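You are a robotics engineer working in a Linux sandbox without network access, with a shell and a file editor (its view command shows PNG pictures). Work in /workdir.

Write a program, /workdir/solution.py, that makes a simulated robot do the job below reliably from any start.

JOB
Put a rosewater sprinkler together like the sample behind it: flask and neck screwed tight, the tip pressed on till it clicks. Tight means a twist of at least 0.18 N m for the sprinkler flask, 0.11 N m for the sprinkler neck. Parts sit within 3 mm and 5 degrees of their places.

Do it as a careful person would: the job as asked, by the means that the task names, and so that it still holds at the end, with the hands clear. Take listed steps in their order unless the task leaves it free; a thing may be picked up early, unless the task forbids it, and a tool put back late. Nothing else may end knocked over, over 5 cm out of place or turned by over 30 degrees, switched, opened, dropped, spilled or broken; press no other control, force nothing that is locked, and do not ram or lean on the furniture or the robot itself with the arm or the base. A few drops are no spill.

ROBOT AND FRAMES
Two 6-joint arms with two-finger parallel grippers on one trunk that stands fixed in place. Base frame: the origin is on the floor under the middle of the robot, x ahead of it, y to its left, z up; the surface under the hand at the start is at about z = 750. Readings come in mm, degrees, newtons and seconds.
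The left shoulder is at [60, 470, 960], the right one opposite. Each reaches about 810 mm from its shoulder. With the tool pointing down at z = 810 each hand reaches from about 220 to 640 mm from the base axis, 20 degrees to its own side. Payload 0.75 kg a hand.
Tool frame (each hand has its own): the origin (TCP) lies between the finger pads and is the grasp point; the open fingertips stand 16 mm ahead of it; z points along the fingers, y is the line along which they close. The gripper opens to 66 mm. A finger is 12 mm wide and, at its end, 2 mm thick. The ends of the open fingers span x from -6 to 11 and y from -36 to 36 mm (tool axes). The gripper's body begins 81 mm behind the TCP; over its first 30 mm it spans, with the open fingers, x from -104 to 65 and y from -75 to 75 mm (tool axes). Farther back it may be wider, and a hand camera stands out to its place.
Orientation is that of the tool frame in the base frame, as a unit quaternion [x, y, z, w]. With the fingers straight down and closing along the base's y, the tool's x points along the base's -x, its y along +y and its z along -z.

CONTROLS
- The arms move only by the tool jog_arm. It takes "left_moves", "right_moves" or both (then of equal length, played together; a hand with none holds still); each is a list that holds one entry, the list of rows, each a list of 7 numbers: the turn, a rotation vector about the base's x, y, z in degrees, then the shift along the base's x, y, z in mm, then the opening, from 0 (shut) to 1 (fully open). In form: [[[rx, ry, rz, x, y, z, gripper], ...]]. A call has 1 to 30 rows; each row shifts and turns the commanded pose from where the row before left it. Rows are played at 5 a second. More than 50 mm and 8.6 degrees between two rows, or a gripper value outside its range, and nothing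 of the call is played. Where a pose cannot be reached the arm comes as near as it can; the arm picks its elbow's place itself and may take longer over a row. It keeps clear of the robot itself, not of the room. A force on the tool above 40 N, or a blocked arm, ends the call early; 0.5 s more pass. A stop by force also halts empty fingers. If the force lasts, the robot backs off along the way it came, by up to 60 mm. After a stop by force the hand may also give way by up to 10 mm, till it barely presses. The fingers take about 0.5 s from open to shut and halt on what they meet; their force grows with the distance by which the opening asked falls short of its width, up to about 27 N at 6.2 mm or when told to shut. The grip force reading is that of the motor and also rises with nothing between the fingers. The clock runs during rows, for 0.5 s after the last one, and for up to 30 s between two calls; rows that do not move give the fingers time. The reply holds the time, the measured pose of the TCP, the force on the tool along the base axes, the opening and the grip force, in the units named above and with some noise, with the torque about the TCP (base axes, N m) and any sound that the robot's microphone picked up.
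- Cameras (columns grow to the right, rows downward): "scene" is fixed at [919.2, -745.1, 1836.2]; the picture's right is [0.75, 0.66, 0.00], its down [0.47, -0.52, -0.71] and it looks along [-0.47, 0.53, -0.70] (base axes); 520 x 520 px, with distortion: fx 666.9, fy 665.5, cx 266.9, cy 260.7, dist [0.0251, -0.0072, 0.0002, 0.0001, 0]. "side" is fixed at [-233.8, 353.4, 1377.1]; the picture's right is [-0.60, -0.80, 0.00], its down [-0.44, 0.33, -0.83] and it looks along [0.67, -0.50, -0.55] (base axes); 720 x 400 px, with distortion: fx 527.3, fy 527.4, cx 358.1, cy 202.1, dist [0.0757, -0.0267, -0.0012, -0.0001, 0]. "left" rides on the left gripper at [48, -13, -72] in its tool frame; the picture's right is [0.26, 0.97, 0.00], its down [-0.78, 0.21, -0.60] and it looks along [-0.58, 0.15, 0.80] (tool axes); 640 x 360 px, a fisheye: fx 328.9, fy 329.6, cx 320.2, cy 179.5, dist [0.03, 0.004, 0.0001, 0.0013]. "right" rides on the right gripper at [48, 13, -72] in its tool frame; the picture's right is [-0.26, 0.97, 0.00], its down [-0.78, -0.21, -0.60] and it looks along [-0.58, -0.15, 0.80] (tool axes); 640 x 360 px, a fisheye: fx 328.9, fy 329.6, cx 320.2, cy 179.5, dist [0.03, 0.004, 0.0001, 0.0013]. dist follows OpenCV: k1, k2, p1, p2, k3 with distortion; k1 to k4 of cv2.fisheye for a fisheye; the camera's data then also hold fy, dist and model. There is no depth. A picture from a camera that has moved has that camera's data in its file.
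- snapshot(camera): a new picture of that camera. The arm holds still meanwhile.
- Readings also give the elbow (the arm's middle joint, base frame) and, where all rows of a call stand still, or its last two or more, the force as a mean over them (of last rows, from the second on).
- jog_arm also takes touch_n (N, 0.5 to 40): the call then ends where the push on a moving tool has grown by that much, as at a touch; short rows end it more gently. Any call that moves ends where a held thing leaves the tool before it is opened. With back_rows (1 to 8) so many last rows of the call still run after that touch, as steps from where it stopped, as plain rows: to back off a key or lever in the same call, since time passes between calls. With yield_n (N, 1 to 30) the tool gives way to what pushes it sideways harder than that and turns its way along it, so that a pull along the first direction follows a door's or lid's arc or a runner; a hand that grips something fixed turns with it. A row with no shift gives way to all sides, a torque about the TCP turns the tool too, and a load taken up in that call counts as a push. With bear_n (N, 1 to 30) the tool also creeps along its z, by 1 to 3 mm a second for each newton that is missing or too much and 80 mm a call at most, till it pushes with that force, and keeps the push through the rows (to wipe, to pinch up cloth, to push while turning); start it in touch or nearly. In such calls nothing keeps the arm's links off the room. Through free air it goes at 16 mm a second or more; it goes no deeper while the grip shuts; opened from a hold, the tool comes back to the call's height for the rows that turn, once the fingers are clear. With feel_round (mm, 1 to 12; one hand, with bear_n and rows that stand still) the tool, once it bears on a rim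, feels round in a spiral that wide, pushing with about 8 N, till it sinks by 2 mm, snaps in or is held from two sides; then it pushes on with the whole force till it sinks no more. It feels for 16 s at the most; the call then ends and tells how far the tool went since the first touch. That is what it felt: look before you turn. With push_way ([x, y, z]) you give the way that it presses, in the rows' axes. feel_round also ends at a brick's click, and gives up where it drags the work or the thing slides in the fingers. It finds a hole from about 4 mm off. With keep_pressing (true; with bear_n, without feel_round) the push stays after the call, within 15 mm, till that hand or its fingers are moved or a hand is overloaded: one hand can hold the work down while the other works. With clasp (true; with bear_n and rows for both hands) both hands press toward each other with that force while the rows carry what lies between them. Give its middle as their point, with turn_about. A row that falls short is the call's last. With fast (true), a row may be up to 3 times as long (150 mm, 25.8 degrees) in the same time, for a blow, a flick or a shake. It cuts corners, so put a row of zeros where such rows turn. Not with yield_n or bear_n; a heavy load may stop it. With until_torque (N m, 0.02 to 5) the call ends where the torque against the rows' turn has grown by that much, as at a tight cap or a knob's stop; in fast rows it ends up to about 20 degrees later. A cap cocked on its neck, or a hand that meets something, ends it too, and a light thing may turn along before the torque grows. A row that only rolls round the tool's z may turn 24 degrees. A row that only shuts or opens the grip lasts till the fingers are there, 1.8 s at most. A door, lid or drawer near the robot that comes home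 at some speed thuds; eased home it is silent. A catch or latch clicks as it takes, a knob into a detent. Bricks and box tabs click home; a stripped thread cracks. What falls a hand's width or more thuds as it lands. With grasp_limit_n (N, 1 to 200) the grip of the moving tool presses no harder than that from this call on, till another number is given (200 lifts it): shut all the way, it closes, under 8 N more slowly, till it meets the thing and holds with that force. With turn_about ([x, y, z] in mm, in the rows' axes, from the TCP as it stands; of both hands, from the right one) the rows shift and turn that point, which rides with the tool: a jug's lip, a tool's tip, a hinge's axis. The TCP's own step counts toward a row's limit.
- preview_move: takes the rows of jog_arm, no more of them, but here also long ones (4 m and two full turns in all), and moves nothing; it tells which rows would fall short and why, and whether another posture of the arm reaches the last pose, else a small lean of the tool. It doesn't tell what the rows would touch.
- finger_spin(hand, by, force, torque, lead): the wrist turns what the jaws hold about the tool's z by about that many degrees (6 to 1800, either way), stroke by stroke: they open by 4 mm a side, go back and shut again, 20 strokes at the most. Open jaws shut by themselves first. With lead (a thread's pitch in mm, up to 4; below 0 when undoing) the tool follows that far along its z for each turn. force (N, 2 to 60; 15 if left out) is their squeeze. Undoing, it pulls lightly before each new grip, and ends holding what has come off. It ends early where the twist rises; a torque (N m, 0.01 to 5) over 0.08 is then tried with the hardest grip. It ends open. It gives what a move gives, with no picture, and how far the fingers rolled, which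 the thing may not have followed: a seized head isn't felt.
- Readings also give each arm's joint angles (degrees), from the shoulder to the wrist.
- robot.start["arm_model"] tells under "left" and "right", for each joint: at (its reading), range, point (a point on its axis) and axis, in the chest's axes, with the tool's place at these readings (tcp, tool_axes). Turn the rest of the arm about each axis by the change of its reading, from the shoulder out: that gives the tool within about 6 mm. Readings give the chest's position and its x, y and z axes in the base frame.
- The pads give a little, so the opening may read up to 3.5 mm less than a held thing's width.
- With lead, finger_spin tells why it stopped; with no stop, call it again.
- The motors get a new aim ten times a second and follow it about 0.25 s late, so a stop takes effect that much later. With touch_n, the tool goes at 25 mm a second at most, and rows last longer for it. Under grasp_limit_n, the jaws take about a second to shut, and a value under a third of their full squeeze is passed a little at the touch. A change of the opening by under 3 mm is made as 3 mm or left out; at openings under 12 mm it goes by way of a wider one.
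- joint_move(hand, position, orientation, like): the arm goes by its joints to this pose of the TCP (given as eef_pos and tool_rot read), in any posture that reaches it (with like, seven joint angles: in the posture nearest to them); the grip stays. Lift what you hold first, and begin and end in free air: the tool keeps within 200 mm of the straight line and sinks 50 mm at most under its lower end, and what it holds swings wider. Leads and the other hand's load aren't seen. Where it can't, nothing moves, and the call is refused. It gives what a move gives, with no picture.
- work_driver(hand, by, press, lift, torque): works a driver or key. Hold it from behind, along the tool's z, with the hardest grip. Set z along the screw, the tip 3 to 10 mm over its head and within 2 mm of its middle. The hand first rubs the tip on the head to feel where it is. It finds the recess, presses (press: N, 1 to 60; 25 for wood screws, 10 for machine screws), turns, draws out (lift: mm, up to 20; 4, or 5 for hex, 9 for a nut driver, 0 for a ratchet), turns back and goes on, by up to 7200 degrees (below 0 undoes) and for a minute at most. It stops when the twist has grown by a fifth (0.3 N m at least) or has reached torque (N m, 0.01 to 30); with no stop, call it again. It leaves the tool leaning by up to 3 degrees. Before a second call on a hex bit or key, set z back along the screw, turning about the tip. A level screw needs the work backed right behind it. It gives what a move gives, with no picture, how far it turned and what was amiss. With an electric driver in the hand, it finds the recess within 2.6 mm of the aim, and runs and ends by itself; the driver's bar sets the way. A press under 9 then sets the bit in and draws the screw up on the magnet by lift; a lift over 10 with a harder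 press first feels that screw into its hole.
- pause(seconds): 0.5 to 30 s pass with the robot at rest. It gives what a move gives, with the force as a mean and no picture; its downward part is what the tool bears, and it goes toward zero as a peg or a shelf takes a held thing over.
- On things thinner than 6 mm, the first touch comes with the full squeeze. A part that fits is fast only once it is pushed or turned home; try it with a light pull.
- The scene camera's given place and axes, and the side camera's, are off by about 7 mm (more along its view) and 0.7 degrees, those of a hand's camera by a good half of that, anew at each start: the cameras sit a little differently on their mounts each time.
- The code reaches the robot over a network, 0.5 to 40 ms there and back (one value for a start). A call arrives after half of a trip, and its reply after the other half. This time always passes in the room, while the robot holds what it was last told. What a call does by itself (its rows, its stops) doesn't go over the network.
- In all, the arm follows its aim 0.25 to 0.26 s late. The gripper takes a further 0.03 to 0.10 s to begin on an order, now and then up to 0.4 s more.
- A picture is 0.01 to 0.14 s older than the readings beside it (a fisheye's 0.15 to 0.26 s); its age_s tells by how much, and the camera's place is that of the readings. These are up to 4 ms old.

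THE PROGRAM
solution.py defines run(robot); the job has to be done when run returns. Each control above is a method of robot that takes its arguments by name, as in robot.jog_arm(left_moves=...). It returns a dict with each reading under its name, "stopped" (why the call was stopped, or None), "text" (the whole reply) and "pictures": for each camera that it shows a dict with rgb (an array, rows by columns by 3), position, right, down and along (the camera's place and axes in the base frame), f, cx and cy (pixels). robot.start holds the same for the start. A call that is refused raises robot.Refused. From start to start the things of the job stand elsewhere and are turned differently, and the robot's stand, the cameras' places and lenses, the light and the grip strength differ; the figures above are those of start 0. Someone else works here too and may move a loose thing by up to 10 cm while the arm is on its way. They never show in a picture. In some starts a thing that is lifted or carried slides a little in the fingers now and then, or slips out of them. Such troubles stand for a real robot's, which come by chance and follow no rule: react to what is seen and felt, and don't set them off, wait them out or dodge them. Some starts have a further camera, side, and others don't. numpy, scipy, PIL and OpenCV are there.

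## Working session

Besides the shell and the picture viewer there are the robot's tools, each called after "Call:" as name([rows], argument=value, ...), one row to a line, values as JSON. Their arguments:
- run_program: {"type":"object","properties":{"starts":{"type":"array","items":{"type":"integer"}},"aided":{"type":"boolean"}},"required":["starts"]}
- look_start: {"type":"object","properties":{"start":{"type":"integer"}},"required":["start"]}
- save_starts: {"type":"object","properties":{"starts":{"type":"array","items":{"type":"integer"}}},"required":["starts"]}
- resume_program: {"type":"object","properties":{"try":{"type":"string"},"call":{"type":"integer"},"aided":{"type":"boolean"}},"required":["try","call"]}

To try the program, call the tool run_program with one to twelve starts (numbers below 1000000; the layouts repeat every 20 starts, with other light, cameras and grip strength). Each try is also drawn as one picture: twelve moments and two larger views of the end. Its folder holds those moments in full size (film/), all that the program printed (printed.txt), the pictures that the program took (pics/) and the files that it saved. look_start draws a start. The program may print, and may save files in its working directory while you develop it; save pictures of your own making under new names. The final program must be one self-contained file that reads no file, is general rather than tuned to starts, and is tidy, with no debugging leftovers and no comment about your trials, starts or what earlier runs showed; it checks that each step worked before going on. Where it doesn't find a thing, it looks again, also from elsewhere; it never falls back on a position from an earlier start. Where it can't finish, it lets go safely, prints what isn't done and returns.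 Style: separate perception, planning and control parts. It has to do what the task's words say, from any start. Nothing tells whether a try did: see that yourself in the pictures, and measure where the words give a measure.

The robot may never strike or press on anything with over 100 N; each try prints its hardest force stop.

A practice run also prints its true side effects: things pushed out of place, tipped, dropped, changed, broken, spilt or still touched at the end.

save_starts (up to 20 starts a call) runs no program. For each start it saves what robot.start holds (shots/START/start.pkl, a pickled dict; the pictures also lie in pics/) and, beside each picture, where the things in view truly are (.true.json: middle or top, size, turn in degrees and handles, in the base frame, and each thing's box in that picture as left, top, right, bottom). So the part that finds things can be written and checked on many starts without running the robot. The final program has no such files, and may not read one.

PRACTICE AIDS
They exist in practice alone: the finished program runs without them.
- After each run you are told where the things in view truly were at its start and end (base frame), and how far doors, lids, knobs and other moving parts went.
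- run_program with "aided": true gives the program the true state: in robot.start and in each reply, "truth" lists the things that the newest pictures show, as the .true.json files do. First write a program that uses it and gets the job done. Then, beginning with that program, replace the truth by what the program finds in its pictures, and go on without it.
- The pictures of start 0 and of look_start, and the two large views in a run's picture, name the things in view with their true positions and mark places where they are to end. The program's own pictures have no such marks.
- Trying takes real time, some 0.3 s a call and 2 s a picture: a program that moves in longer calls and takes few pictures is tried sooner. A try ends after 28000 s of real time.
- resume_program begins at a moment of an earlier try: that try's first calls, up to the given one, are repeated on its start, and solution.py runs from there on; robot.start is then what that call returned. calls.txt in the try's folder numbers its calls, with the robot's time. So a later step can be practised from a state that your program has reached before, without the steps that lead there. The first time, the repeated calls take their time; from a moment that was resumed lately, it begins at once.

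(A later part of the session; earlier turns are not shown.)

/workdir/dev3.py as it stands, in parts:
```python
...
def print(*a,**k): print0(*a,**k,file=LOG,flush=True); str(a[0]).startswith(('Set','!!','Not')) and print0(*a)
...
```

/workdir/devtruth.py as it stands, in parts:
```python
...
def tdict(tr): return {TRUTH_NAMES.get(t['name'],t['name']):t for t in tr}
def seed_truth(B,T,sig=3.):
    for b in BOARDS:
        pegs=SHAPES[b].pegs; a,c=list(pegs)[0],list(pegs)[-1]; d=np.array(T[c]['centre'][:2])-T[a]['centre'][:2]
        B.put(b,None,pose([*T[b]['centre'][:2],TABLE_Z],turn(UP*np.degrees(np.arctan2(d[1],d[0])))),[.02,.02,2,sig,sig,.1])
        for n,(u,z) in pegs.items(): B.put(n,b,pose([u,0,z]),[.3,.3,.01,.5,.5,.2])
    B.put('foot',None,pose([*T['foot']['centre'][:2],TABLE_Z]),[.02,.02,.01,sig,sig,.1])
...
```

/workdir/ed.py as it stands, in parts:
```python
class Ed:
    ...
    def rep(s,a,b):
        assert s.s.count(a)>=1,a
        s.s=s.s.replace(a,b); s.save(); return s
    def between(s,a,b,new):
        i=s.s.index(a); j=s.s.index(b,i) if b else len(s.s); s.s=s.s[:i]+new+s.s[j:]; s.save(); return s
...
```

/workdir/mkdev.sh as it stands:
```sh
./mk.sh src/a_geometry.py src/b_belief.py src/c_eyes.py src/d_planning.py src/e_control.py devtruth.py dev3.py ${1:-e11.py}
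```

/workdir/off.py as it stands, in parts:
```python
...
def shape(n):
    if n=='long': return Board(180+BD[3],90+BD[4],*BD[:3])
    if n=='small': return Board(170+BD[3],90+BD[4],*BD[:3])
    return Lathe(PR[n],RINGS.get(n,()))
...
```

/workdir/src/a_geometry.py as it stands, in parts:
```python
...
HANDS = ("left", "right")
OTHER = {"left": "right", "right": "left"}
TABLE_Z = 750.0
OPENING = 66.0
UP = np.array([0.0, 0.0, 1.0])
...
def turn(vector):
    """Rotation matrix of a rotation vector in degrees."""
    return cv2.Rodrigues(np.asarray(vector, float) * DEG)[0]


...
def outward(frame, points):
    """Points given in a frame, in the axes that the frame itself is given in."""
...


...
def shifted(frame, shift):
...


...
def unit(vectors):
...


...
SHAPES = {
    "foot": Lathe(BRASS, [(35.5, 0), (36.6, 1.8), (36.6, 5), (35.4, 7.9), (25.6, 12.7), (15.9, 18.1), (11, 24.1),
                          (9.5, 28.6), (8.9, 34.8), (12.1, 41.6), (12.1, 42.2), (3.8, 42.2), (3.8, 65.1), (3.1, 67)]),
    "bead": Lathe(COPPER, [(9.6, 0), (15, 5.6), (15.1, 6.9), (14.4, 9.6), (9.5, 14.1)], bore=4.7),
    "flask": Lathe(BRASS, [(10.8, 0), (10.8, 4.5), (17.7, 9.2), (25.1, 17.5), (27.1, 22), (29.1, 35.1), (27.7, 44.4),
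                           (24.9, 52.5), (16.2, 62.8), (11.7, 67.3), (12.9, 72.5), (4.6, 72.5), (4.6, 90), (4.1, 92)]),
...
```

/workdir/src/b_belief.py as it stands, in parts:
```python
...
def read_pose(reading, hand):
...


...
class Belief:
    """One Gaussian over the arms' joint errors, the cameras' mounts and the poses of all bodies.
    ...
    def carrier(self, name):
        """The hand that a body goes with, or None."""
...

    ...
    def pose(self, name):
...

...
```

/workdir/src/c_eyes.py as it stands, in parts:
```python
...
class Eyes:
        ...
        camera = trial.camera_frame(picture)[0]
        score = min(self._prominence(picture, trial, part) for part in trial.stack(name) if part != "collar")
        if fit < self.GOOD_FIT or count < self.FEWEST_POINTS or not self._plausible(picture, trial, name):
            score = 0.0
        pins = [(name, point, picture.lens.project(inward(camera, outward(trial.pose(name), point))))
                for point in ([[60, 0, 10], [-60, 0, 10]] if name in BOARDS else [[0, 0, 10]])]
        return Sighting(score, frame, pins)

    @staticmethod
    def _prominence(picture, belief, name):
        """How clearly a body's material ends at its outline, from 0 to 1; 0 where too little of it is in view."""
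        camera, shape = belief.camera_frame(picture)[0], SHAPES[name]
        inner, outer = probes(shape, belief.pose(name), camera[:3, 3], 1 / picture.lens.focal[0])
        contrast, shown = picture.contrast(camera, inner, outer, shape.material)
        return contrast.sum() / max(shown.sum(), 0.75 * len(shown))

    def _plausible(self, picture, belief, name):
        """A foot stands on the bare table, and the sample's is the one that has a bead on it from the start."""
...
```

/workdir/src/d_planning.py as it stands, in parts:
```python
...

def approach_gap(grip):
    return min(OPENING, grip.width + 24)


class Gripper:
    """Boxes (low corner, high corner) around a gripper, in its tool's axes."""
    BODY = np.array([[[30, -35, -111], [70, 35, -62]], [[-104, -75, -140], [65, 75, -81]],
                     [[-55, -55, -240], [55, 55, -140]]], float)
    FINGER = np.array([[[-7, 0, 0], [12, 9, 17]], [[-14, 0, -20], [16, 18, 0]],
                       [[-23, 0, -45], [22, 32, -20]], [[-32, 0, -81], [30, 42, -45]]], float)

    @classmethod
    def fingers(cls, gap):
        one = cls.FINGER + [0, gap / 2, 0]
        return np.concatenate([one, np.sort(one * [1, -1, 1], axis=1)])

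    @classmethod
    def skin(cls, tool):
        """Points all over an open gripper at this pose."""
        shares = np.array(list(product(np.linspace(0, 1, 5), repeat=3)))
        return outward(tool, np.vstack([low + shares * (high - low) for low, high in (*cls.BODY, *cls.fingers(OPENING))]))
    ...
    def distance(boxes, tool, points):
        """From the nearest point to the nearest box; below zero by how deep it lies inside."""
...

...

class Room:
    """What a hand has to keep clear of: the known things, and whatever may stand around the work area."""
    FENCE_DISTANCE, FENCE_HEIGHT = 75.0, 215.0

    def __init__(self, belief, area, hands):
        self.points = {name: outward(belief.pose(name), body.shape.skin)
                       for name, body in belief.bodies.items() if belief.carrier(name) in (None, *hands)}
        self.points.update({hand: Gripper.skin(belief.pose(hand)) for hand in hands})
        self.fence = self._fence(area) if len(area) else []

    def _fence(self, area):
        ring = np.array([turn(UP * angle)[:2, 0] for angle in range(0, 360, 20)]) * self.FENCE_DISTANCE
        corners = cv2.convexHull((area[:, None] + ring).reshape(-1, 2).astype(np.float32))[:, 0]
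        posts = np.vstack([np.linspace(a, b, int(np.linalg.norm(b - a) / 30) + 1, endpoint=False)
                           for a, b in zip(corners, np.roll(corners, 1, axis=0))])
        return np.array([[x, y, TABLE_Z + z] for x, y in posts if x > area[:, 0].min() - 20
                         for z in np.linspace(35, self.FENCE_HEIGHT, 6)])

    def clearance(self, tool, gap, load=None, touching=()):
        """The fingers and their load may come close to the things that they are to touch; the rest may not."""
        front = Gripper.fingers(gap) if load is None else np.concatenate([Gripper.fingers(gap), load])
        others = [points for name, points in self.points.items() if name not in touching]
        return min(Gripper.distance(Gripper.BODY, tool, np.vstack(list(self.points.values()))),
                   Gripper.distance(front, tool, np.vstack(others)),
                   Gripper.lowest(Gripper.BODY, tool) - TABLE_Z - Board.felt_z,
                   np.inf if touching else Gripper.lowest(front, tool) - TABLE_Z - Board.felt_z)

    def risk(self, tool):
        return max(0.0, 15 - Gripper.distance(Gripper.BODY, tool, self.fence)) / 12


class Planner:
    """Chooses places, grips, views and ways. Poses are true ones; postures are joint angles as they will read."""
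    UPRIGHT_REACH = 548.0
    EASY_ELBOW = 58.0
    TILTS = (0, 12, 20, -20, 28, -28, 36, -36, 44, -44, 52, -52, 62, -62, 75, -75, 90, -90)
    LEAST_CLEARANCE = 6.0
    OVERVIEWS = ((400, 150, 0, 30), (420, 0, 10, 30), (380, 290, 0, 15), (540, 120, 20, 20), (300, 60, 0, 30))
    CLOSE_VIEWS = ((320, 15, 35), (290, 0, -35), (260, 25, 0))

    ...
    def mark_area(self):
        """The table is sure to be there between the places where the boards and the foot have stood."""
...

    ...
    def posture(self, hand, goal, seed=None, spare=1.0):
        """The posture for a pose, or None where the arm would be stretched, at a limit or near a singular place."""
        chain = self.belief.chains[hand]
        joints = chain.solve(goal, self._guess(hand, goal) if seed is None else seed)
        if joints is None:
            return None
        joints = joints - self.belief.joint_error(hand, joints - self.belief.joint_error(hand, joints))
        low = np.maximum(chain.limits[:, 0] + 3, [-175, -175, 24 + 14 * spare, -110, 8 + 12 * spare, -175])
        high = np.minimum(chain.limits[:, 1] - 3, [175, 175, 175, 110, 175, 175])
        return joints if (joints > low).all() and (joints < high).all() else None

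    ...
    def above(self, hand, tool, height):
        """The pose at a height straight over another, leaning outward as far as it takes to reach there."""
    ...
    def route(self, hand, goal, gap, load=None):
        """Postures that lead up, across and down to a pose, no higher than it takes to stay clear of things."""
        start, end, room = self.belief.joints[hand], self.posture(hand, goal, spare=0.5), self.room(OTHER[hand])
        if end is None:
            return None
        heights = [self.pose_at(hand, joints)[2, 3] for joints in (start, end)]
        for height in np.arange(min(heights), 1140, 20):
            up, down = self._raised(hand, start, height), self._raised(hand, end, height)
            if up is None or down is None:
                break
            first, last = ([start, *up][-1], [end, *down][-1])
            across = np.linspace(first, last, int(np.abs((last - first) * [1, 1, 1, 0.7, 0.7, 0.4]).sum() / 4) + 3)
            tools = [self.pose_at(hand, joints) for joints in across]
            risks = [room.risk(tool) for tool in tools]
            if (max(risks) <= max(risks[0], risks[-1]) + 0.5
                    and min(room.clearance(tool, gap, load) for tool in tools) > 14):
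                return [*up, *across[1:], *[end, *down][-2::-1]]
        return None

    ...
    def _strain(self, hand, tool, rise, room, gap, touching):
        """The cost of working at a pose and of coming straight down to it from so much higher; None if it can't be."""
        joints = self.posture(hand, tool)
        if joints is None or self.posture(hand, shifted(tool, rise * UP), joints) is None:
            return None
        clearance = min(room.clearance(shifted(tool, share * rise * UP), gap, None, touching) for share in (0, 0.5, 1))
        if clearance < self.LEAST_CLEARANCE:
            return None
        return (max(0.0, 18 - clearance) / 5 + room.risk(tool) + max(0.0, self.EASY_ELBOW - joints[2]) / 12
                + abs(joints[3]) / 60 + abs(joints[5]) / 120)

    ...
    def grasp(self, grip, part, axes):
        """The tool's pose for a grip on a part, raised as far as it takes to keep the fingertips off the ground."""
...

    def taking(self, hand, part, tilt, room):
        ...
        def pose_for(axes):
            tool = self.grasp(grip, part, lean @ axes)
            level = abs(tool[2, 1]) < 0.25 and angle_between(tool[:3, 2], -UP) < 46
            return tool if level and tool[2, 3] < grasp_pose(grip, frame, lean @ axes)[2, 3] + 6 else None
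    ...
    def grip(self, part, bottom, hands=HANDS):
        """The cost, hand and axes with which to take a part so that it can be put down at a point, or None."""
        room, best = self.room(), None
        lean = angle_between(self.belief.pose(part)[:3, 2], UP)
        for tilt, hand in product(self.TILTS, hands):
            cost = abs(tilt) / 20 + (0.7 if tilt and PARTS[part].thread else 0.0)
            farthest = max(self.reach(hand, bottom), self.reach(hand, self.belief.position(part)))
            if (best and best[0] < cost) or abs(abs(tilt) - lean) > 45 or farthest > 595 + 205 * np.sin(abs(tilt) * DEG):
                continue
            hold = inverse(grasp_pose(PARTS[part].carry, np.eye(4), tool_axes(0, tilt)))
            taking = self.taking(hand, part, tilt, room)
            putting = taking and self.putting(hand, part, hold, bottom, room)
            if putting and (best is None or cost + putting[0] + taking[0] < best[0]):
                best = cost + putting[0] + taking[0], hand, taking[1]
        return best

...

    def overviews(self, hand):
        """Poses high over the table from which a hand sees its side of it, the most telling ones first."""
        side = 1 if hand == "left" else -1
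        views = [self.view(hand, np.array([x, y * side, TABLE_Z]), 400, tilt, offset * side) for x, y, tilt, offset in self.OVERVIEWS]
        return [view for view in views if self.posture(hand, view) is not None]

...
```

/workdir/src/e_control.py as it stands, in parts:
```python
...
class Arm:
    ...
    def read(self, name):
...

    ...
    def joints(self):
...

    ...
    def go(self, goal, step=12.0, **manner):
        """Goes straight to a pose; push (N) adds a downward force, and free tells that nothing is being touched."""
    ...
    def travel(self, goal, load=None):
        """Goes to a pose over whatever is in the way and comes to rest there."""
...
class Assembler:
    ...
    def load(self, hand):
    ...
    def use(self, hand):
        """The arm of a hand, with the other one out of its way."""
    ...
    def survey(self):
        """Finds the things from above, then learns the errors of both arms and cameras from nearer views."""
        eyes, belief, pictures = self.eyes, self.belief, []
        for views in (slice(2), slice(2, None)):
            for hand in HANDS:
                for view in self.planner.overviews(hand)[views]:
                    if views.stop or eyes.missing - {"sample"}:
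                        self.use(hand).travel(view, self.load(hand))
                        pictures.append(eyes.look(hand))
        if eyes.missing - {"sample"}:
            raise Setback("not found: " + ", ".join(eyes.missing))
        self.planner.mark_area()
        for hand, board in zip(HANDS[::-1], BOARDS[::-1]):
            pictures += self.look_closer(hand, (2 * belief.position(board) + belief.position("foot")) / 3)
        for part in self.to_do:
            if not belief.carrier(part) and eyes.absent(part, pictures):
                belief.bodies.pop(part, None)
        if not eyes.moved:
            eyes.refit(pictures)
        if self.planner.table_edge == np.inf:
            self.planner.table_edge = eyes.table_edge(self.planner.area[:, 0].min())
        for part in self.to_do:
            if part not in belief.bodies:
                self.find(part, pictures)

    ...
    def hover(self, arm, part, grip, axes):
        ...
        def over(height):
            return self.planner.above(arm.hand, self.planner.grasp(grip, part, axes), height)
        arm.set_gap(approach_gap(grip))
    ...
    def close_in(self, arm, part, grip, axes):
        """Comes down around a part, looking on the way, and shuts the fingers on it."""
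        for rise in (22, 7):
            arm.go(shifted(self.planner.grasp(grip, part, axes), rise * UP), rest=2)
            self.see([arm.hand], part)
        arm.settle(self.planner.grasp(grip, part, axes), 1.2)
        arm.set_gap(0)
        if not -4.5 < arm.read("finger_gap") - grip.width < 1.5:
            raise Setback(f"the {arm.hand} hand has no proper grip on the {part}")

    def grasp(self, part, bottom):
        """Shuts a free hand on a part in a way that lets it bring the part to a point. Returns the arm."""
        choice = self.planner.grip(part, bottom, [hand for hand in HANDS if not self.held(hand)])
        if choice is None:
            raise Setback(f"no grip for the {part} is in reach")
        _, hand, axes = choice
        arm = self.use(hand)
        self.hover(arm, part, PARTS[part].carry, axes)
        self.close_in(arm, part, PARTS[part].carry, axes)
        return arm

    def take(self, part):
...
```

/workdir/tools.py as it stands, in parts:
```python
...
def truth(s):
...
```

```bash
cd /workdir && for s in 5 9 10 11; do echo "--- $s"; grep -v "^  look" runs/033_start$s/dev.txt | cut -c1-230 | grep -v "^     bead.*rel.*gap [0-9.]* T" | head -42; done
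```

```text
--- 5
== survey #2
== move_foot [array([420.  , -11.11, 749.98]), array([342.78, -41.96, 750.  ])] #31
     foot #46 rel [420.42 -10.75 751.81] tilt 0.3 z 799.0 roll 1.7 lag 0.2 F [-0.9, -1.6, -3.0] Tz -0.01 gap 23.1 T y55 t0 z751 fy55
     foot #47 rel [345.13 -38.64 751.27] tilt 0.7 z 798.4 roll 1.8 lag 0.2 F [6.4, 9.7, -3.9] Tz 0.0 gap 23.1 T y60 t1 z751 fy60
== take bead #53
!! dropped bead
Setback: dropped.
== withdraw #74
== survey #80
  glimpse bead [(array([ 443., -165.,  761.]), array([0., 0., 1.])), (array([746., -84., 750.]), array([0., 0., 1.])), (array([ 437., -163.,  776.]), array([-0.8,  0.6,  0. ]))] T [434.0, -156.0, 769.0] 0 5s
  pin bead True (array([ 440.18, -161.95,  769.44]), np.float64(1.078417934770475)) T [434.0, -156.0, 769.0] 0 16s
     bead #115 rel [  97.26 -119.49   12.39] tilt 1.1 z 1085.0 roll 0.4 lag 0.3 F [0.6, -0.8, -0.1] Tz -0.04 gap 66.0 FOUND [[  -0.01    0.01    1.  ]
 [ 440.28 -162.04  762.39]] T y103 t0 z762 fy61
== take bead #115
== put_on right bead #134
     bead #161 rel [-0.07  0.25 42.7 ] tilt 0.1 z 859.5 roll 85.1 lag -0.2 F [-0.1, 0.2, 1.2] Tz 0.09 gap 66.0 FITTED T y-114 t0 z792 fy61
== take flask #161
!! dropped flask
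Setback: dropped.
== withdraw #184
== survey #190
  glimpse flask [(array([599., 194., 779.]), array([0.8, 0.6, 0. ])), (array([641., 184., 779.]), array([-0.4,  0.9,  0. ])), (array([592., 208., 779.]), array([1. , 0.2, 0. ]))] T [617.0, 235.0, 776.0] 108 10s
  pin flask True (array([623.52, 231.15, 776.07]), np.float64(108.13317697305308)) T [617.0, 235.0, 776.0] 108 18s
     flask #222 rel [285.61 229.65  40.33] tilt 108.1 z 863.2 roll -3.7 lag -0.5 F [8.8, -4.5, -1.9] Tz -0.08 gap 66.0 FOUND [[ -0.08   0.95  -0.31]
 [627.15 187.58 790.38]] T y19 t108 z722 fy61
== take flask #222
== put_on left flask #243
   !#244 heard: thud | stopped in row 9 (left hand): the held thing left the tool; the commanded pose is now the measured one
Setback: the left arm was stopped: stopped in row 9 (left hand): the held thing left the tool; the commanded pose is now the measured one.
== withdraw #244
== survey #251
  glimpse flask [(array([664., 164., 779.]), array([ 1. , -0.2,  0. ])), (array([674., 137., 779.]), array([0.8, 0.6, 0. ])), (array([664., 151., 779.]), array([1. , 0.2, 0. ]))] T [708.0, 159.0, 781.0] 78 7s
  pin flask True (array([698.89, 160.94, 791.54]), np.float64(15.418387207571447)) T [708.0, 159.0, 781.0] 78 7s
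     flask #281 rel [363.71 191.11  -2.85] tilt 15.4 z 905.4 roll -3.5 lag 0.2 F [-8.8, 4.0, -0.3] Tz 0.01 gap 26.0 FOUND [[ -0.11   0.24   0.96]
 [703.87 149.77 747.2 ]] T y-95 t78 z732 fy61
== take flask #281
Setback: no grip for the flask is in reach.
== withdraw #281
== survey #287
== take flask #314
Setback: no grip for the flask is in reach.
== withdraw #314
--- 9
== survey #2
== move_foot [array([406.13, 140.75, 749.98]), array([309.26,  73.79, 750.  ])] #28
     foot #40 rel [406.49 140.35 750.11] tilt 0.0 z 798.1 roll -20.8 lag 0.2 F [3.7, -3.6, -3.5] Tz -0.04 gap 23.5 T y70 t0 z750 fy70
     foot #41 rel [310.26  72.68 751.21] tilt 0.2 z 799.2 roll -1.0 lag 0.2 F [5.2, -8.2, -5.3] Tz -0.01 gap 23.5 T y76 t0 z751 fy76
== take bead #47
!! dropped bead
Setback: dropped.
== withdraw #71
== survey #77
  glimpse bead [(array([398., -58., 776.]), array([-0.8,  0.6,  0. ])), (array([386., -50., 776.]), array([ 0.8, -0.6,  0. ])), (array([394., -61., 776.]), array([-0.3,  1. ,  0. ]))] T [390.0, -51.0, 775.0] 53 4s
  pin bead True (array([391.72, -52.18, 775.06]), np.float64(54.880843665979135)) T [390.0, -51.0, 775.0] 53 16s
     bead #113 rel [  89.08 -130.49   21.06] tilt 54.9 z 1074.9 roll 0.5 lag 0.4 F [-1.1, 0.3, -1.0] Tz 0.04 gap 66.0 FOUND [[ -0.51   0.64   0.58]
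 [395.32 -56.69 771.  ]] T y69 t53 z754 fy76
== take bead #113
Setback: no grip for the bead is in reach.
== withdraw #113
== survey #118
== take bead #145
Setback: no grip for the bead is in reach.
== withdraw #145
== survey #151
== take bead #178
Setback: no grip for the bead is in reach.
== withdraw #178
== survey #184
== take bead #211
Setback: no grip for the bead is in reach.
== withdraw #211
== survey #216
== take bead #243
Setback: no grip for the bead is in reach.
== withdraw #243
== survey #249
== take bead #276
Setback: no grip for the bead is in reach.
== withdraw #276
== survey #281
== take bead #308
Setback: no grip for the bead is in reach.
== withdraw #308
== survey #313
== take bead #340
--- 10
== survey #2
== move_foot [array([456.95,  -3.72, 750.  ]), array([337.83, -36.75, 750.  ])] #27
     foot #37 rel [456.48  -3.92 750.36] tilt 0.3 z 797.1 roll 4.0 lag 0.2 F [4.7, -6.1, -8.1] Tz -0.01 gap 23.5 T y108 t0 z750 fy108
     foot #38 rel [338.56 -38.53 751.08] tilt 0.6 z 797.8 roll 4.8 lag -0.3 F [6.4, -11.5, -10.0] Tz -0.04 gap 23.5 T y97 t0 z750 fy97
== take bead #44
   !#65 stopped in row 7 (right hand): the held thing left the tool; the commanded pose is now the measured one
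Setback: the right arm was stopped: stopped in row 7 (right hand): the held thing left the tool; the commanded pose is now the measured one.
== withdraw #65
== survey #74
  glimpse bead [(array([ 392., -223.,  776.]), array([0.8, 0.6, 0. ])), (array([ 404., -215.,  776.]), array([-0.8, -0.6,  0. ])), (array([ 405., -216.,  776.]), array([-1.,  0.,  0.]))] T [399.0, -214.0, 777.0] 0 6s
  pin bead True (array([ 402.23, -217.62,  777.21]), np.float64(2.124490004277451)) T [399.0, -214.0, 777.0] 0 13s
     bead #106 rel [  63.15 -179.8    20.2 ] tilt 2.1 z 1084.7 roll 5.6 lag 0.2 F [0.3, -1.8, 0.8] Tz 0.02 gap 66.0 FOUND [[   0.03    0.03    1.  ]
 [ 402.05 -217.81  770.16]] T y99 t0 z770 fy97
== take bead #106
!! dropped bead
Setback: dropped.
== withdraw #130
== survey #136
  glimpse bead [(array([ 389., -207.,  761.]), array([0., 0., 1.])), (array([ 392., -208.,  776.]), array([-0.8,  0.6,  0. ])), (array([ 380., -203.,  776.]), array([ 0.8, -0.6,  0. ]))] T [386.0, -201.0, 773.0] 33 5s
  pin bead True (array([ 388.85, -205.75,  774.01]), np.float64(35.71045806030482)) T [386.0, -201.0, 773.0] 33 11s
     bead #170 rel [  53.18 -170.17   18.37] tilt 35.7 z 1086.2 roll 5.8 lag 0.3 F [1.5, -1.5, 1.0] Tz 0.0 gap 66.0 FOUND [[  -0.39    0.44    0.81]
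 [ 391.58 -208.83  768.28]] T y90 t33 z756 fy97
== take bead #170
== put_on right bead #188
     bead #215 rel [ 0.21  0.22 42.61] tilt 0.1 z 862.6 roll 91.5 lag 0.1 F [-0.2, 0.5, 2.1] Tz 0.05 gap 66.0 FITTED T y40 t0 z792 fy97
== take flask #215
   !#238 heard: thud, thud
!! dropped flask
Setback: dropped.
== withdraw #238
== survey #243
  glimpse flask [(array([680.,  52., 779.]), array([ 0.8, -0.6,  0. ])), (array([739., -31., 779.]), array([-0.2,  1. ,  0. ])), (array([659., -95., 779.]), array([ 0.8, -0.6,  0. ]))] T [286.0, 214.0, 26.0] 108 5s
!! Traceback (most recent call last):
  File "solution.py", line 1950, in run
    try: A.MOST_SETBACKS=9; A.assemble(); print('!! left:',A.to_do,'%.0fs'%(time.time()-t))
                            ~~~~~~~~~~^^
  File "solution.py", line 1857, in assemble
    self.survey()
    ~~~~~~~~~~~^^
  File "solution.py", line 1921, in g
    def g(s,*a): print('==',nm,*[getattr(x,'hand',x) for x in a],'#%d'%(len(R.log)-1)); return f(s,*a)
                                                                                               ~^^^^^^
--- 11
== survey #2
== move_foot [array([464.88,  98.28, 749.99]), array([366.75,  83.16, 750.  ])] #25
     foot #37 rel [464.83  98.4  750.4 ] tilt 0.0 z 799.3 roll -59.1 lag -0.0 F [4.1, -2.8, -4.0] Tz 0.0 gap 23.3 T y82 t0 z750 fy82
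     foot #38 rel [368.93  80.02 750.89] tilt 0.4 z 799.7 roll 0.9 lag 0.3 F [7.1, -8.9, -5.1] Tz -0.02 gap 23.3 T y133 t0 z751 fy133
== take bead #44
!! dropped bead
Setback: dropped.
== withdraw #70
== survey #76
  glimpse bead [(array([ 747., -249.,  765.]), array([-1.,  0.,  0.])), (array([ 733., -252.,  765.]), array([1., 0., 0.])), (array([ 746., -243.,  750.]), array([0., 0., 1.]))] T [419.0, -59.0, 775.0] 49 5s
  pin bead True (array([ 753.27, -252.96,  756.45]), np.float64(41.15266217868434)) T [419.0, -59.0, 775.0] 49 3s
     bead #105 rel [ 382.49 -336.91    1.16] tilt 41.2 z 1082.7 roll 1.7 lag -0.5 F [0.1, -1.7, -1.1] Tz 0.0 gap 66.0 FOUND [[   0.58    0.31    0.75]
 [ 749.18 -255.16  751.14]] T y65 t49 z755 fy134
== take bead #105
Setback: no grip for the bead is in reach.
== withdraw #105
== survey #111
== take bead #136
Setback: no grip for the bead is in reach.
== withdraw #136
== survey #141
== take bead #166
Setback: no grip for the bead is in reach.
== withdraw #166
== survey #171
== take bead #196
Setback: no grip for the bead is in reach.
== withdraw #196
== survey #201
== take bead #226
Setback: no grip for the bead is in reach.
== withdraw #226
== survey #231
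== take bead #256
Setback: no grip for the bead is in reach.
== withdraw #256
== survey #261
== take bead #286
Setback: no grip for the bead is in reach.
== withdraw #286
== survey #291
== take bead #316
```

```bash
cd /workdir && cat > t18.py <<'EOF'
import pickle,sys,numpy as np
for d in sys.argv[1:]:
    log=pickle.load(open(f'runs/{d}/log.pkl','rb')); last={}; E=log[0][2]
    for i,(n,k,r) in enumerate(log):
        if 'left_eef_pos' in r: E=r
        for t in r.get('truth',[]):
            nm=t['name']
            if 'sprinkler' in nm and 'sample' not in nm or 'bead' in nm or 'collar' in nm: continue
            v=np.r_[t['centre'],t.get('yaw',0),t.get('tilt',0)]
            if nm in last and np.abs(v-last[nm][1]).max()>1.1: print(d,'#%d..%d'%(last[nm][0],i),nm,last[nm][1],v,E['left_eef_pos'],E['right_eef_pos'])
            last[nm]=i,v
EOF
python t18.py 033_start9 033_start11 033_start5 033_start10 032_start0 032_start4 032_start6 032_start7 031_start1 031_start3; python - <<'EOF'
import pickle,numpy as np
log=pickle.load(open('/workdir/runs/033_start9/log.pkl','rb'))
for i,(n,k,r) in enumerate(log[:116]):
    if 'right_moves' in k or k.get('hand')=='right': print(i,n,r['right_eef_pos'],r['right_force'],r['right_joint angles'])
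EOF
```

```text
033_start9 #95..96 water jug [ 350. -300.  855.  -70.    0.] [ 349. -300.  855.  -68.    0.] [249.9, 307.2, 1085.9] [256.9, -301.6, 1081.6]
033_start5 #177..178 small peg board [456. 158. 764. -93.   0.] [454. 159. 764. -92.   0.] [456.4, 205.1, 824.3] [236.2, -298.0, 1087.0]
032_start6 #103..104 small peg board [ 358.  272.  764. -126.    0.] [ 356.  273.  764. -125.    0.] [379.5, 314.2, 825.0] [250.3, -297.2, 1084.3]
031_start1 #142..143 small peg board [ 404.  227.  764. -110.    0.] [ 402.  228.  764. -109.    0.] [414.7, 270.5, 824.8] [247.7, -298.1, 1088.9]
031_start3 #114..115 small peg board [338. 126. 764. -97.   0.] [336. 128. 764. -96.   0.] [342.3, 176.0, 824.9] [248.4, -290.5, 1087.0]
2 joint_move [251.0, -298.1, 1075.5] [4.1, 5.1, 2.4] [42.1, -18.6, 0.0, 106.3, -0.1, 93.2, 2.2]
9 jog_arm [303.3, -186.7, 1045.9] [-4.0, -4.7, -2.2] [49.3, 3.0, 0.0, 89.1, 0.0, 88.4, 35.9]
11 jog_arm [287.8, -70.8, 1020.5] [-2.6, -5.2, -1.1] [64.1, 15.3, 0.0, 78.0, -8.9, 80.2, 39.3]
13 jog_arm [417.1, -119.0, 944.3] [-1.0, 0.4, 2.2] [41.7, 23.3, 0.0, 80.7, 7.8, 65.8, -55.7]
15 jog_arm [354.9, -25.2, 939.4] [-6.6, -9.8, -2.8] [58.0, 38.0, 0.0, 56.1, -4.1, 85.2, 29.9]
16 jog_arm [349.9, -20.3, 939.1] [-6.5, -10.1, -1.6] [59.1, 39.1, 0.0, 54.3, -5.0, 86.7, 35.7]
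18 jog_arm [292.6, -243.6, 1081.7] [4.7, 4.8, 1.6] [47.3, -7.5, 0.0, 94.6, -5.1, 91.5, 7.7]
19 jog_arm [256.9, -303.6, 1086.8] [3.9, 4.7, 2.2] [44.1, -20.4, 0.0, 105.9, -5.1, 92.6, 0.1]
74 jog_arm [254.7, -306.0, 1086.9] [-1.9, -0.9, -1.3] [43.9, -21.0, 0.0, 106.3, -4.9, 92.7, 0.0]
75 jog_arm [254.7, -306.0, 1086.9] [-1.2, -0.6, -1.5] [43.9, -20.9, 0.0, 106.3, -4.9, 92.7, 0.0]
84 jog_arm [307.7, -183.2, 1037.6] [-3.5, -5.5, -3.2] [51.7, 4.4, 0.0, 89.0, -4.8, 87.6, 34.1]
86 jog_arm [282.2, -63.1, 1023.2] [-3.5, -6.2, -2.2] [66.1, 15.2, 0.0, 77.9, -11.1, 79.4, 40.6]
88 jog_arm [386.2, -138.8, 943.8] [0.3, 0.4, 1.5] [42.4, 16.8, 0.0, 91.0, 8.0, 62.4, -56.9]
90 jog_arm [317.2, -44.9, 940.7] [-3.9, -9.2, -1.2] [60.7, 29.4, 0.0, 70.6, -4.8, 79.5, 36.1]
91 jog_arm [317.3, -44.8, 940.7] [-4.7, -8.8, -2.4] [60.7, 29.5, 0.0, 70.6, -4.8, 79.5, 36.1]
93 jog_arm [313.6, -98.7, 888.3] [4.5, 6.9, -2.2] [56.4, 12.2, 0.0, 112.1, -3.0, 32.0, -1.2]
94 jog_arm [311.2, -106.9, 884.8] [4.2, 6.4, -1.0] [56.0, 10.6, 0.0, 116.2, -3.3, 27.2, -4.3]
96 jog_arm [256.9, -301.6, 1081.6] [0.9, 2.1, -3.9] [44.3, -19.4, 0.0, 106.0, -4.8, 92.6, -0.3]
106 jog_arm [398.1, -132.5, 900.6] [-5.9, -5.3, 0.5] [42.2, 22.5, 0.0, 90.7, 7.7, 57.9, -54.4]
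107 jog_arm [398.6, -132.1, 900.7] [-4.8, -3.7, 0.9] [42.2, 22.5, 0.0, 90.6, 7.7, 57.8, -54.4]
109 jog_arm [355.7, -70.7, 920.9] [-5.2, -8.1, -2.3] [55.3, 30.6, 0.0, 72.5, -4.6, 76.9, 34.6]
111 jog_arm [341.0, -122.3, 895.9] [5.0, 6.5, -1.8] [52.0, 10.5, 0.0, 113.5, -3.9, 31.0, -3.1]
112 jog_arm [339.7, -125.1, 895.1] [5.6, 6.2, -1.7] [51.8, 9.9, 0.0, 114.8, -3.7, 29.5, -4.8]
```

```bash
cd /workdir && export OMP_NUM_THREADS=1 && cat > t19.py <<'EOF'
import pickle,sys
for f in('src/a_geometry.py','src/b_belief.py','src/c_eyes.py','src/d_planning.py','devtruth.py'): exec(open(f).read())
# nearest approach of the gripper model to the jug, the sample and the sign over whole runs
for d in sys.argv[1:]:
    log=pickle.load(open(f'runs/{d}/log.pkl','rb')); E=log[0][2]; T={}
    for n,k,r in log[::-1]: T.update(tdict(r.get('truth',[])))
    if 'jug' not in T: print(d,'no jug'); continue
    obst={'jug':np.array([[T['jug']['centre'][0]+r*np.cos(a),T['jug']['centre'][1]+r*np.sin(a),z] for a in np.arange(0,6.28,.3) for z,r in((790,60),(830,60),(870,58),(900,55),(930,53),(960,55))]),
      'sample':SHAPES['sample'].skin+[*T['sample']['centre'][:2],750]}
    best={o:(999,) for o in obst}
    for i,(n,k,r) in enumerate(log):
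        for h in HANDS:
            if h+'_moves' in k:
                t=read_pose(E,h)
                for row in k[h+'_moves'][0]:
                    t=pose(t[:3,3]+row[3:6],turn(row[:3])@t[:3,:3])
                    for o,p in obst.items():
                        for nm,bx in(('body',Gripper.BODY),('fing',Gripper.fingers(66))):
                            c=Gripper.distance(bx,t,p)
                            if c<best[o][0]: best[o]=(round(c),i,h,nm,t[:3,3].round())
        if 'left_eef_pos' in r: E=r
    print(d,best)
print(T['jug'])
EOF
python t19.py 033_start9 033_start11 033_start5 033_start10 032_start0 032_start4 032_start6 032_start7 032_start8 031_start1 031_start3
```

```text
033_start9 {'jug': (2, 116, 'right', 'body', array([ 338., -126.,  892.])), 'sample': (93, 23, 'left', 'body', array([386., 322., 940.]))}
033_start11 {'jug': (18, 104, 'right', 'body', array([ 588., -233.,  937.])), 'sample': (180, 33, 'left', 'body', array([466., 100., 800.]))}
033_start5 {'jug': (54, 114, 'right', 'body', array([ 389., -226.,  875.])), 'sample': (33, 283, 'left', 'body', array([603., 219., 902.]))}
033_start10 {'jug': (5, 101, 'right', 'body', array([ 385., -297.,  912.])), 'sample': (44, 29, 'left', 'fing', array([418., 152., 931.]))}
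032_start0 {'jug': (54, 16, 'right', 'body', array([ 373., -215.,  943.])), 'sample': (155, 261, 'left', 'body', array([377., 177., 793.]))}
032_start4 {'jug': (27, 306, 'right', 'body', array([ 367., -272.,  831.])), 'sample': (97, 37, 'right', 'body', array([458., -33., 795.]))}
032_start6 {'jug': (18, 446, 'right', 'body', array([ 412., -143.,  962.])), 'sample': (160, 107, 'left', 'body', array([378., 255., 841.]))}
032_start7 {'jug': (71, 486, 'right', 'body', array([ 290., -178.,  939.])), 'sample': (54, 243, 'left', 'body', array([323., 191., 789.]))}
032_start8 {'jug': (78, 13, 'right', 'body', array([ 511., -242.,  945.])), 'sample': (137, 30, 'left', 'fing', array([550.,  49., 871.]))}
031_start1 {'jug': (19, 309, 'right', 'body', array([ 382., -222.,  847.])), 'sample': (71, 63, 'left', 'body', array([464., 134., 873.]))}
031_start3 {'jug': (56, 14, 'right', 'body', array([ 390., -260.,  956.])), 'sample': (147, 31, 'left', 'fing', array([430., -24., 796.]))}
{'name': 'water jug', 'centre': [400.0, -450.0, 855.0], 'size': [175.0, 119.0, 210.0], 'yaw': -70.0, 'tilt': 0, 'foot_top_z': [750.0, 960.0], 'handles': [[428.0, -526.0, 884.0]]}
```

```bash
cd /workdir && export OMP_NUM_THREADS=1 && python - <<'EOF'
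from ed import Ed
e=Ed('src/d_planning.py')
e.between('''    FENCE_DISTANCE, FENCE_HEIGHT''','''    def clearance(''','''    FENCE_DISTANCE, FENCE_HEIGHT = 75.0, 215.0
    FENCE_WAYS = np.array([turn(UP * angle)[:2, 0] for angle in range(-100, 101, 10)]).T
    SAFE = 1.0

    def __init__(self, belief, area, hands):
        self.points = {name: outward(belief.pose(name), body.shape.skin)
                       for name, body in belief.bodies.items() if belief.carrier(name) in (None, *hands)}
        self.points.update({hand: outward(belief.pose(hand), Gripper.SKIN) for hand in hands})
        self.fence = (area @ self.FENCE_WAYS).max(0) + self.FENCE_DISTANCE if len(area) else np.inf

''')
e.between('''    def risk(self, tool):''','''class Planner''','''    def risk(self, tool):
        """Zero for a gripper well within the fence around the work area or well over it; grows as it goes beyond."""
        points = outward(tool, Gripper.SKIN)
        beyond = np.minimum((points[:, :2] @ self.FENCE_WAYS - self.fence).max(1), TABLE_Z + self.FENCE_HEIGHT - points[:, 2])
        return max(0.0, beyond.max() + 15) / 12


''')
e.between('''    @classmethod
    def skin(cls, tool):''','''    @staticmethod
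    def around''','')
e.rep('''

class Room:''','''

Gripper.SKIN = np.vstack([low + np.array(list(product(np.linspace(0, 1, count), repeat=3))) * (high - low)
                          for boxes, count in ((Gripper.BODY, 5), (Gripper.fingers(OPENING), 3)) for low, high in boxes])


class Room:''')
e.rep('''            if (max(risks) <= max(risks[0], risks[-1]) + 0.5
                    and min(room.clearance(tool, gap, load) for tool in tools) > 14):''','''            valley = np.maximum(np.minimum.accumulate(risks), np.minimum.accumulate(risks[::-1])[::-1])
            if (risks <= np.maximum(valley + 0.1, room.SAFE)).all() and min(room.clearance(tool, gap, load) for tool in tools) > 14:''')
e.rep("risks = [room.risk(tool) for tool in tools]","risks = np.array([room.risk(tool) for tool in tools])")
e.rep("[-175, -175, 24 + 14 * spare, -110,","[-175, -175, 24 + 14 * spare, -165,").rep("[175, 175, 175, 110, 175, 175]","[175, 175, 175, 165, 175, 175]")
e.between('''    def overviews(''','',''' \
   def _free(self, hand, views, room):
        """Those of some poses that a hand can get to and that are well clear of everything."""
        return (tool for tool in views if room.risk(tool) <= room.SAFE and room.clearance(tool, OPENING) > 35
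                and self.posture(hand, tool) is not None and self.route(hand, tool, OPENING))

    def overviews(self, hand):
        """Poses high over the table from which a hand sees its side of it, the most telling ones first."""
        side = 1 if hand == "left" else -1
        views = [self.view(hand, np.array([x, y * side, TABLE_Z]), 400, tilt, offset * side) for x, y, tilt, offset in self.OVERVIEWS]
        return list(self._free(hand, views, self.room(OTHER[hand])))

    def close_views(self, hand, point, nearer=0):
        """Poses from which a hand sees a point from unlike sides; by so much nearer than usual where there is room."""
        room, views = self.room(OTHER[hand]), []
        for distance, tilt, offset in self.CLOSE_VIEWS:
            tools = (self.view(hand, point, distance + more, tilt, offset) for more in range(-nearer, 101, 25))
            views += islice(self._free(hand, tools, room), 1)
        return views

    def lookout(self, hand, point):
        """A pose from which a hand watches the other one work at a point, across that one's own view; or None."""
        worker, views = self.belief.pose(OTHER[hand]), []
        for distance, tilt, offset in product((220, 260, 300, 340), (34, 26, 18, 10), range(-45, 46, 15)):
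            tool = self.view(hand, point, distance, tilt, offset, sight=36.0)
            alike = abs(unit(tool[:2, 0]) @ unit(worker[:2, 0]))
            views.append((distance / 80 - tilt / 16 + abs(offset) / 90 + 2 * alike ** 2, tool))
        return next(self._free(hand, (tool for _, tool in sorted(views, key=lambda view: view[0])), self.room(OTHER[hand])), None)
''')
e.rep('''def approach_gap(''','''def backed_off(tool, distance):
    """A pose moved as nearly upward as it can be without its fingers moving across their gap."""
    return shifted(tool, distance * unit(UP - tool[2, 1] * tool[:3, 1]))


def approach_gap(''')
e.rep("shifted(tool, rise * UP), joints)","backed_off(tool, rise), joints)").rep("shifted(tool, share * rise * UP)","backed_off(tool, share * rise)")
e.rep("level = abs(tool[2, 1]) < 0.25 and","level = abs(tool[2, 1]) < 0.65 and")
e.rep("+ abs(joints[3]) / 60 + abs(joints[5]) / 120)","+ abs(joints[3]) / 60 + abs(joints[5]) / 120 + 3 * abs(tool[2, 1]))")
e.rep("abs(abs(tilt) - lean) > 45 or","abs(tilt) < lean - 46 or abs(tilt) > lean + 46 or")
e=Ed('src/e_control.py')
e.rep("arm.go(shifted(self.planner.grasp(grip, part, axes), rise * UP), rest=2)","arm.go(backed_off(self.planner.grasp(grip, part, axes), rise), rest=2)")
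e.rep("self.planner.above(arm.hand, self.planner.grasp(grip, part, axes), height)","self.planner.above(arm.hand, backed_off(self.planner.grasp(grip, part, axes), 30), height)")
e.rep('''                for view in self.planner.overviews(hand)[views]:
                    if views.stop or eyes.missing - {"sample"}:
                        self.use(hand).travel(view, self.load(hand))
''','''                arm = self.use(hand)
                for view in self.planner.overviews(hand)[views]:
                    if views.stop or eyes.missing - {"sample"}:
                        arm.travel(view, self.load(hand))
''')
EOF
cat > t20.py <<'EOF'
for f in('src/a_geometry.py','src/b_belief.py','src/c_eyes.py','src/d_planning.py','devtruth.py'): exec(open(f).read())
from tools import *
for s in range(20):
    S=load(s); T=tdict(list(truth(s).values())); B=Belief(S); seed_truth(B,T); P=Planner(B); P.mark_area(); R=P.room()
    c=np.array(T['jug']['centre'][:2]); ring=np.vstack([c+60*np.array([[np.cos(a),np.sin(a)] for a in np.arange(0,6.28,.1)]),np.array(T['jug']['handles'][0][:2])])
    print(s,'%d'%((ring@R.FENCE_WAYS-R.fence).max(1).min()+75),end='; ')
EOF
python t20.py; echo; python t8.py; python t16.py | tail -21 | cut -c1-200
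```

```text
0 77; 1 69; 2 75; 3 105; 4 86; 5 121; 6 77; 7 139; 8 117; 9 93; 10 79; 11 69; 12 69; 13 71; 14 110; 15 105; 16 114; 17 80; 18 69; 19 72; 
 0 edge 258 move   0+ 61 site 352,48 L513 R595 | foot l 0/ -40 0.3 | bead r12/-120 1.9 | flas l 0/ -20 0.3 | coll l 0/  20 0.2 | neck r20/ -40 2.9 | tip r20/   0 1.9 0.4 5.6s
 1 edge 259 move   0+115 site 353,48 L513 R595 | foot r20/   0 1.3 | bead r12/ -80 1.7 | flas l 0/ -20 0.2 | coll l 0/   0 0.0 | neck r20/ -20 2.9 | tip l28/  20 2.1 0.3 4.8s
 2 edge 261 move   0+128 site 331,63 L488 R598 | foot l 0/ -60 0.7 | bead r12/ -80 1.8 | flas l 0/ -40 0.3 | coll l 0/   0 0.0 | neck r12/ -20 3.1 | tip r20/   0 2.1 0.3 5.4s
 3 edge 257 move   0+114 site 315,-40 L570 R499 | foot r12/  40 1.2 | bead r12/-100 1.8 | flas l 0/   0 1.0 | coll l12/  20 1.0 | neck r 0/  40 0.3 | tip r 0/ -20 2.1 0.3 3.7s
 4 edge 259 move   0+132 site 329,-33 L570 R512 | foot r12/  20 1.3 | bead r12/ -80 1.7 | flas l 0/ -20 1.2 | coll l12/   0 0.6 | neck r 0/  60 0.5 | tip r 0/ -40 1.0 0.3 2.0s
 5 edge 258 move   0+ 80 site 340,-41 L583 R512 | foot r12/   0 0.6 | bead r12/-100 1.7 | flas l12/  20 1.6 | coll l12/   0 0.6 | neck r 0/  59 0.5 | tip r12/   0 0.6 0.3 1.4s
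 6 edge 257 move   0+ 95 site 327,65 L484 R599 | foot l 0/   0 0.0 | bead r12/-100 1.9 | flas l 0/ -20 0.2 | coll l 0/   0 0.0 | neck r20/ -40 2.6 | tip r28/   0 1.4 0.3 5.0s
 7 edge 256 move   0+102 site 310,69 L472 R594 | foot l 0/ -39 0.3 | bead l20/   0 1.8 | flas l 0/ -20 0.2 | coll l 0/  40 0.3 | neck r12/ -40 3.0 | tip l12/  60 2.0 0.3 6.9s
 8 edge 359 move  69+153 site 411,-66 L641 R535 | foot l28/   0 1.4 | bead r12/ -60 1.4 | flas l28/  40 3.5 | coll l28/  20 2.3 | neck r 0/  80 1.0 | tip r20/ 100 2.6 0.3 6.7s
 9 edge 210 move   0+116 site 304,77 L462 R599 | foot l 0/ -20 0.2 | bead l20/ -20 1.7 | flas l 0/ -40 0.3 | coll l 0/  20 0.2 | neck l36/   0 2.5 | tip l12/  20 1.2 0.3 4.3s
10 edge 258 move   0+123 site 334,-36 L575 R512 | foot l20/   0 1.3 | bead r12/ -80 1.8 | flas l 0/ -20 1.5 | coll l12/   0 0.6 | neck r 0/  60 0.5 | tip r12/   0 0.6 0.3 1.8s
11 edge 308 move   0+ 99 site 366,87 L490 R635 | foot l 0/ -60 0.5 | bead l20/ -20 3.1 | flas l 0/ -20 0.3 | coll l 0/   0 0.0 | neck l36/   0 3.2 | tip r36/ -20 3.0 0.3 8.1s
12 edge 260 move   0+  0 site 447,109 L529 R696 | foot l 0/ -40 0.7 | bead l28/ -20 2.0 | flas l 0/   0 0.3 | coll l12/  20 1.0 | neck l36/   0 3.4 | tip l12/   0 0.6 0.3 3.4s
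13 edge 266 move   0+ 82 site 324,67 L482 R598 | foot l 0/   0 0.0 | bead r12/-120 1.9 | flas l 0/ -40 0.3 | coll l 0/ -40 0.3 | neck r20/ -60 2.9 | tip r28/   0 1.4 0.3 5.1s
14 edge 309 move   0+145 site 367,-55 L609 R516 | foot r20/   0 1.3 | bead r12/-100 1.8 | flas l12/  20 2.3 | coll l20/   0 1.0 | neck r 0/  60 0.5 | tip r12/   0 0.6 0.3 2.7s
15 edge 257 move   0+129 site 315,129 L426 R651 | foot l 0/ -40 0.3 | bead l20/   0 1.0 | flas l 0/ -20 0.2 | coll l 0/   0 0.0 | neck l36/   0 2.5 | tip l 0/   0 0.0 0.3 2.5s
16 edge 259 move   0+141 site 317,70 L474 R598 | foot l12/  40 1.2 | bead r12/-120 1.9 | flas l 0/ -40 0.3 | coll l 0/ -40 0.3 | neck r20/ -60 2.9 | tip r28/   0 1.4 0.3 5.7s
17 edge 306 move   0+168 site 364,-55 L607 R514 | foot l20/   0 1.3 | bead r12/-120 1.9 | flas l12/  40 2.7 | coll l20/   0 1.0 | neck r 0/  20 0.2 | tip r12/  20 0.9 0.3 2.7s
18 edge 259 move   0+ 81 site 347,-42 L587 R514 | foot r 0/  40 0.5 | bead r12/ -80 1.7 | flas l12/  40 1.9 | coll l20/   0 1.0 | neck r 0/  60 0.5 | tip r 0/ -20 0.9 0.3 2.1s
19 edge 257 move   0+118 site 339,61 L494 R599 | foot l20/   0 1.3 | bead r12/-140 2.0 | flas l 0/ -40 0.3 | coll l 0/ -40 0.3 | neck r20/ -60 3.0 | tip r20/   0 2.4 0.3 7.5s
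 0 | flas r379 a -79 l 44 5.9 | flas r409 a -23 l 75 15.1 | neck r425 a  -6 r-90 13.0 | neck r433 a  34 r 62 9.6 | tip r508 a  98 r 75 8.5 | tip r523 a-131 r-75 8.6 1.3s
 1 | flas r291 a-131 l-52 8.4 | flas r307 a-170 l-62 10.9 | neck r492 a  88 r 62 6.8 | neck r405 a-112 r-90 18.1 | tip r422 a   9 r 75 7.6 | tip r482 a 143 r 62 6.8 1.1s
 2 | flas r502 a -53 l 62 10.4 | flas r381 a  43 l-62 16.7 | neck r557 a  -6 r 90 19.9 | neck r524 a  73 l-52 7.3 | tip r356 a -61 r-75 7.8 | tip r491 a -91   NONE   0.4s
 3 | flas r313 a -34 l 52 7.8 | flas r479 a -32 l 75 14.4 | neck r312 a 118 r-75 8.3 | neck r355 a 167 r-90 7.1 | tip r515 a 159 r-75 9.6 | tip r431 a-134 r-75 6.4 1.0s
 4 | flas r521 a 103 l-62 11.7 | flas r341 a  -8 l 52 7.9 | neck r382 a-172 r-90 13.0 | neck r294 a 141 r-75 9.9 | tip r387 a-103 r 62 6.2 | tip r384 a  95   NONE   0.3s
 5 | flas r447 a  60 l-62 14.4 | flas r401 a-121 l 52 6.7 | neck r430 a-141 r-90 14.6 | neck r419 a 153 r-90 8.2 | tip r558 a  29   NONE   | tip r503 a 130   NONE   0.4s
 6 | flas r387 a 148 l-75 15.2 | flas r459 a-112 l 75 7.7 | neck r478 a -93 r-90 16.0 | neck r559 a -62 r-90 14.2 | tip r555 a-154   NONE   | tip r602 a 157 l-75 9.7 1.1s
 7 | flas r377 a -51 l 62 9.7 | flas r260 a  77 l-62 15.2 | neck r363 a 165 r-90 13.8 | neck r327 a 103 r 75 11.0 | tip r547 a -68 r-75 8.8 | tip r430 a -43 r 90 9.8 0.7s
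 8 | flas r490 a-146 l-52 10.4 | flas r447 a-130 l-52 12.0 | neck r583 a  33 r-90 15.4 | neck r546 a-108 r-90 13.5 | tip r572 a  32   NONE   | tip r444 a 161 r-90 8.7 0.8s
 9 | flas r252 a-136 l 52 7.3 | flas r368 a   0 l-75 15.0 | neck r444 a-123 r-90 14.0 | neck r393 a  73 r 52 9.0 | tip r541 a -82 r 75 10.4 | tip r554 a 118 l-90 7.4 1.1s
10 | flas r431 a 156 l-75 14.3 | flas r480 a 106   NONE   | neck r311 a -78 r-90 13.1 | neck r430 a-103 r-90 15.2 | tip r447 a -95 r-62 6.3 | tip r447 a  63 r-90 7.4 0.5s
11 | flas r462 a -52 l-52 11.8 | flas r380 a -28 l 62 7.5 | neck r525 a  26 r 90 13.4 | neck r406 a -52 r-90 18.4 | tip r566 a 150   NONE   | tip r556 a  74 l-75 9.1 0.8s
12 | flas r358 a -10 l 62 6.0 | flas r443 a  72 l-62 12.4 | neck r500 a  33 r 75 11.8 | neck r484 a 150 r-62 12.6 | tip r518 a-115 r 62 6.5 | tip r542 a  46 l-75 7.8 1.0s
13 | flas r298 a 159 l-62 8.2 | flas r359 a -78 l 52 10.3 | neck r625 a  18   NONE   | neck r433 a -72 r-90 13.1 | tip r535 a-106   NONE   | tip r537 a-108 r-75 9.4 1.1s
14 | flas r412 a -81 r-44 5.4 | flas r439 a 140 l-75 11.9 | neck r471 a -80 r-90 16.2 | neck r461 a  -2 r-90 16.2 | tip r387 a  83 r-90 7.2 | tip r385 a  59 r 75 7.7 0.6s
15 | flas r334 a 140 l-75 9.0 | flas r406 a-179 l-52 11.6 | neck r566 a -82 r-90 17.4 | neck r585 a -32 r-90 16.8 | tip r497 a  44 l 75 8.7 | tip r535 a-140   NONE   0.4s
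16 | flas r354 a  -4 l 62 11.5 | flas r449 a  13 l-62 16.0 | neck r518 a -39 r-90 16.2 | neck r485 a  35 r 90 15.9 | tip r531 a-175 r-90 8.4 | tip r538 a -45 r 90 9.6 0.6s
17 | flas r390 a   3 l 52 6.1 | flas r473 a  34 l-75 16.1 | neck r377 a 173 r-90 12.7 | neck r455 a  29 r 90 11.7 | tip r633 a-125 r-75 8.4 | tip r605 a -97   NONE   0.4s
18 | flas r595 a-150 l 52 8.7 | flas r494 a -30 l-62 14.0 | neck r379 a  -6 r-75 13.5 | neck r325 a-161 r-90 10.2 | tip r343 a 143 r-75 6.6 | tip r458 a-154 r 52 8.1 0.7s
19 | flas r378 a  97 l-62 17.7 | flas r352 a  91 l-62 18.2 | neck r400 a  37 r-62 9.0 | neck r404 a 176 r-90 12.4 | tip r558 a -93 r 90 10.0 | tip r463 a-135 r-62 7.5 1.3s
108 120
```

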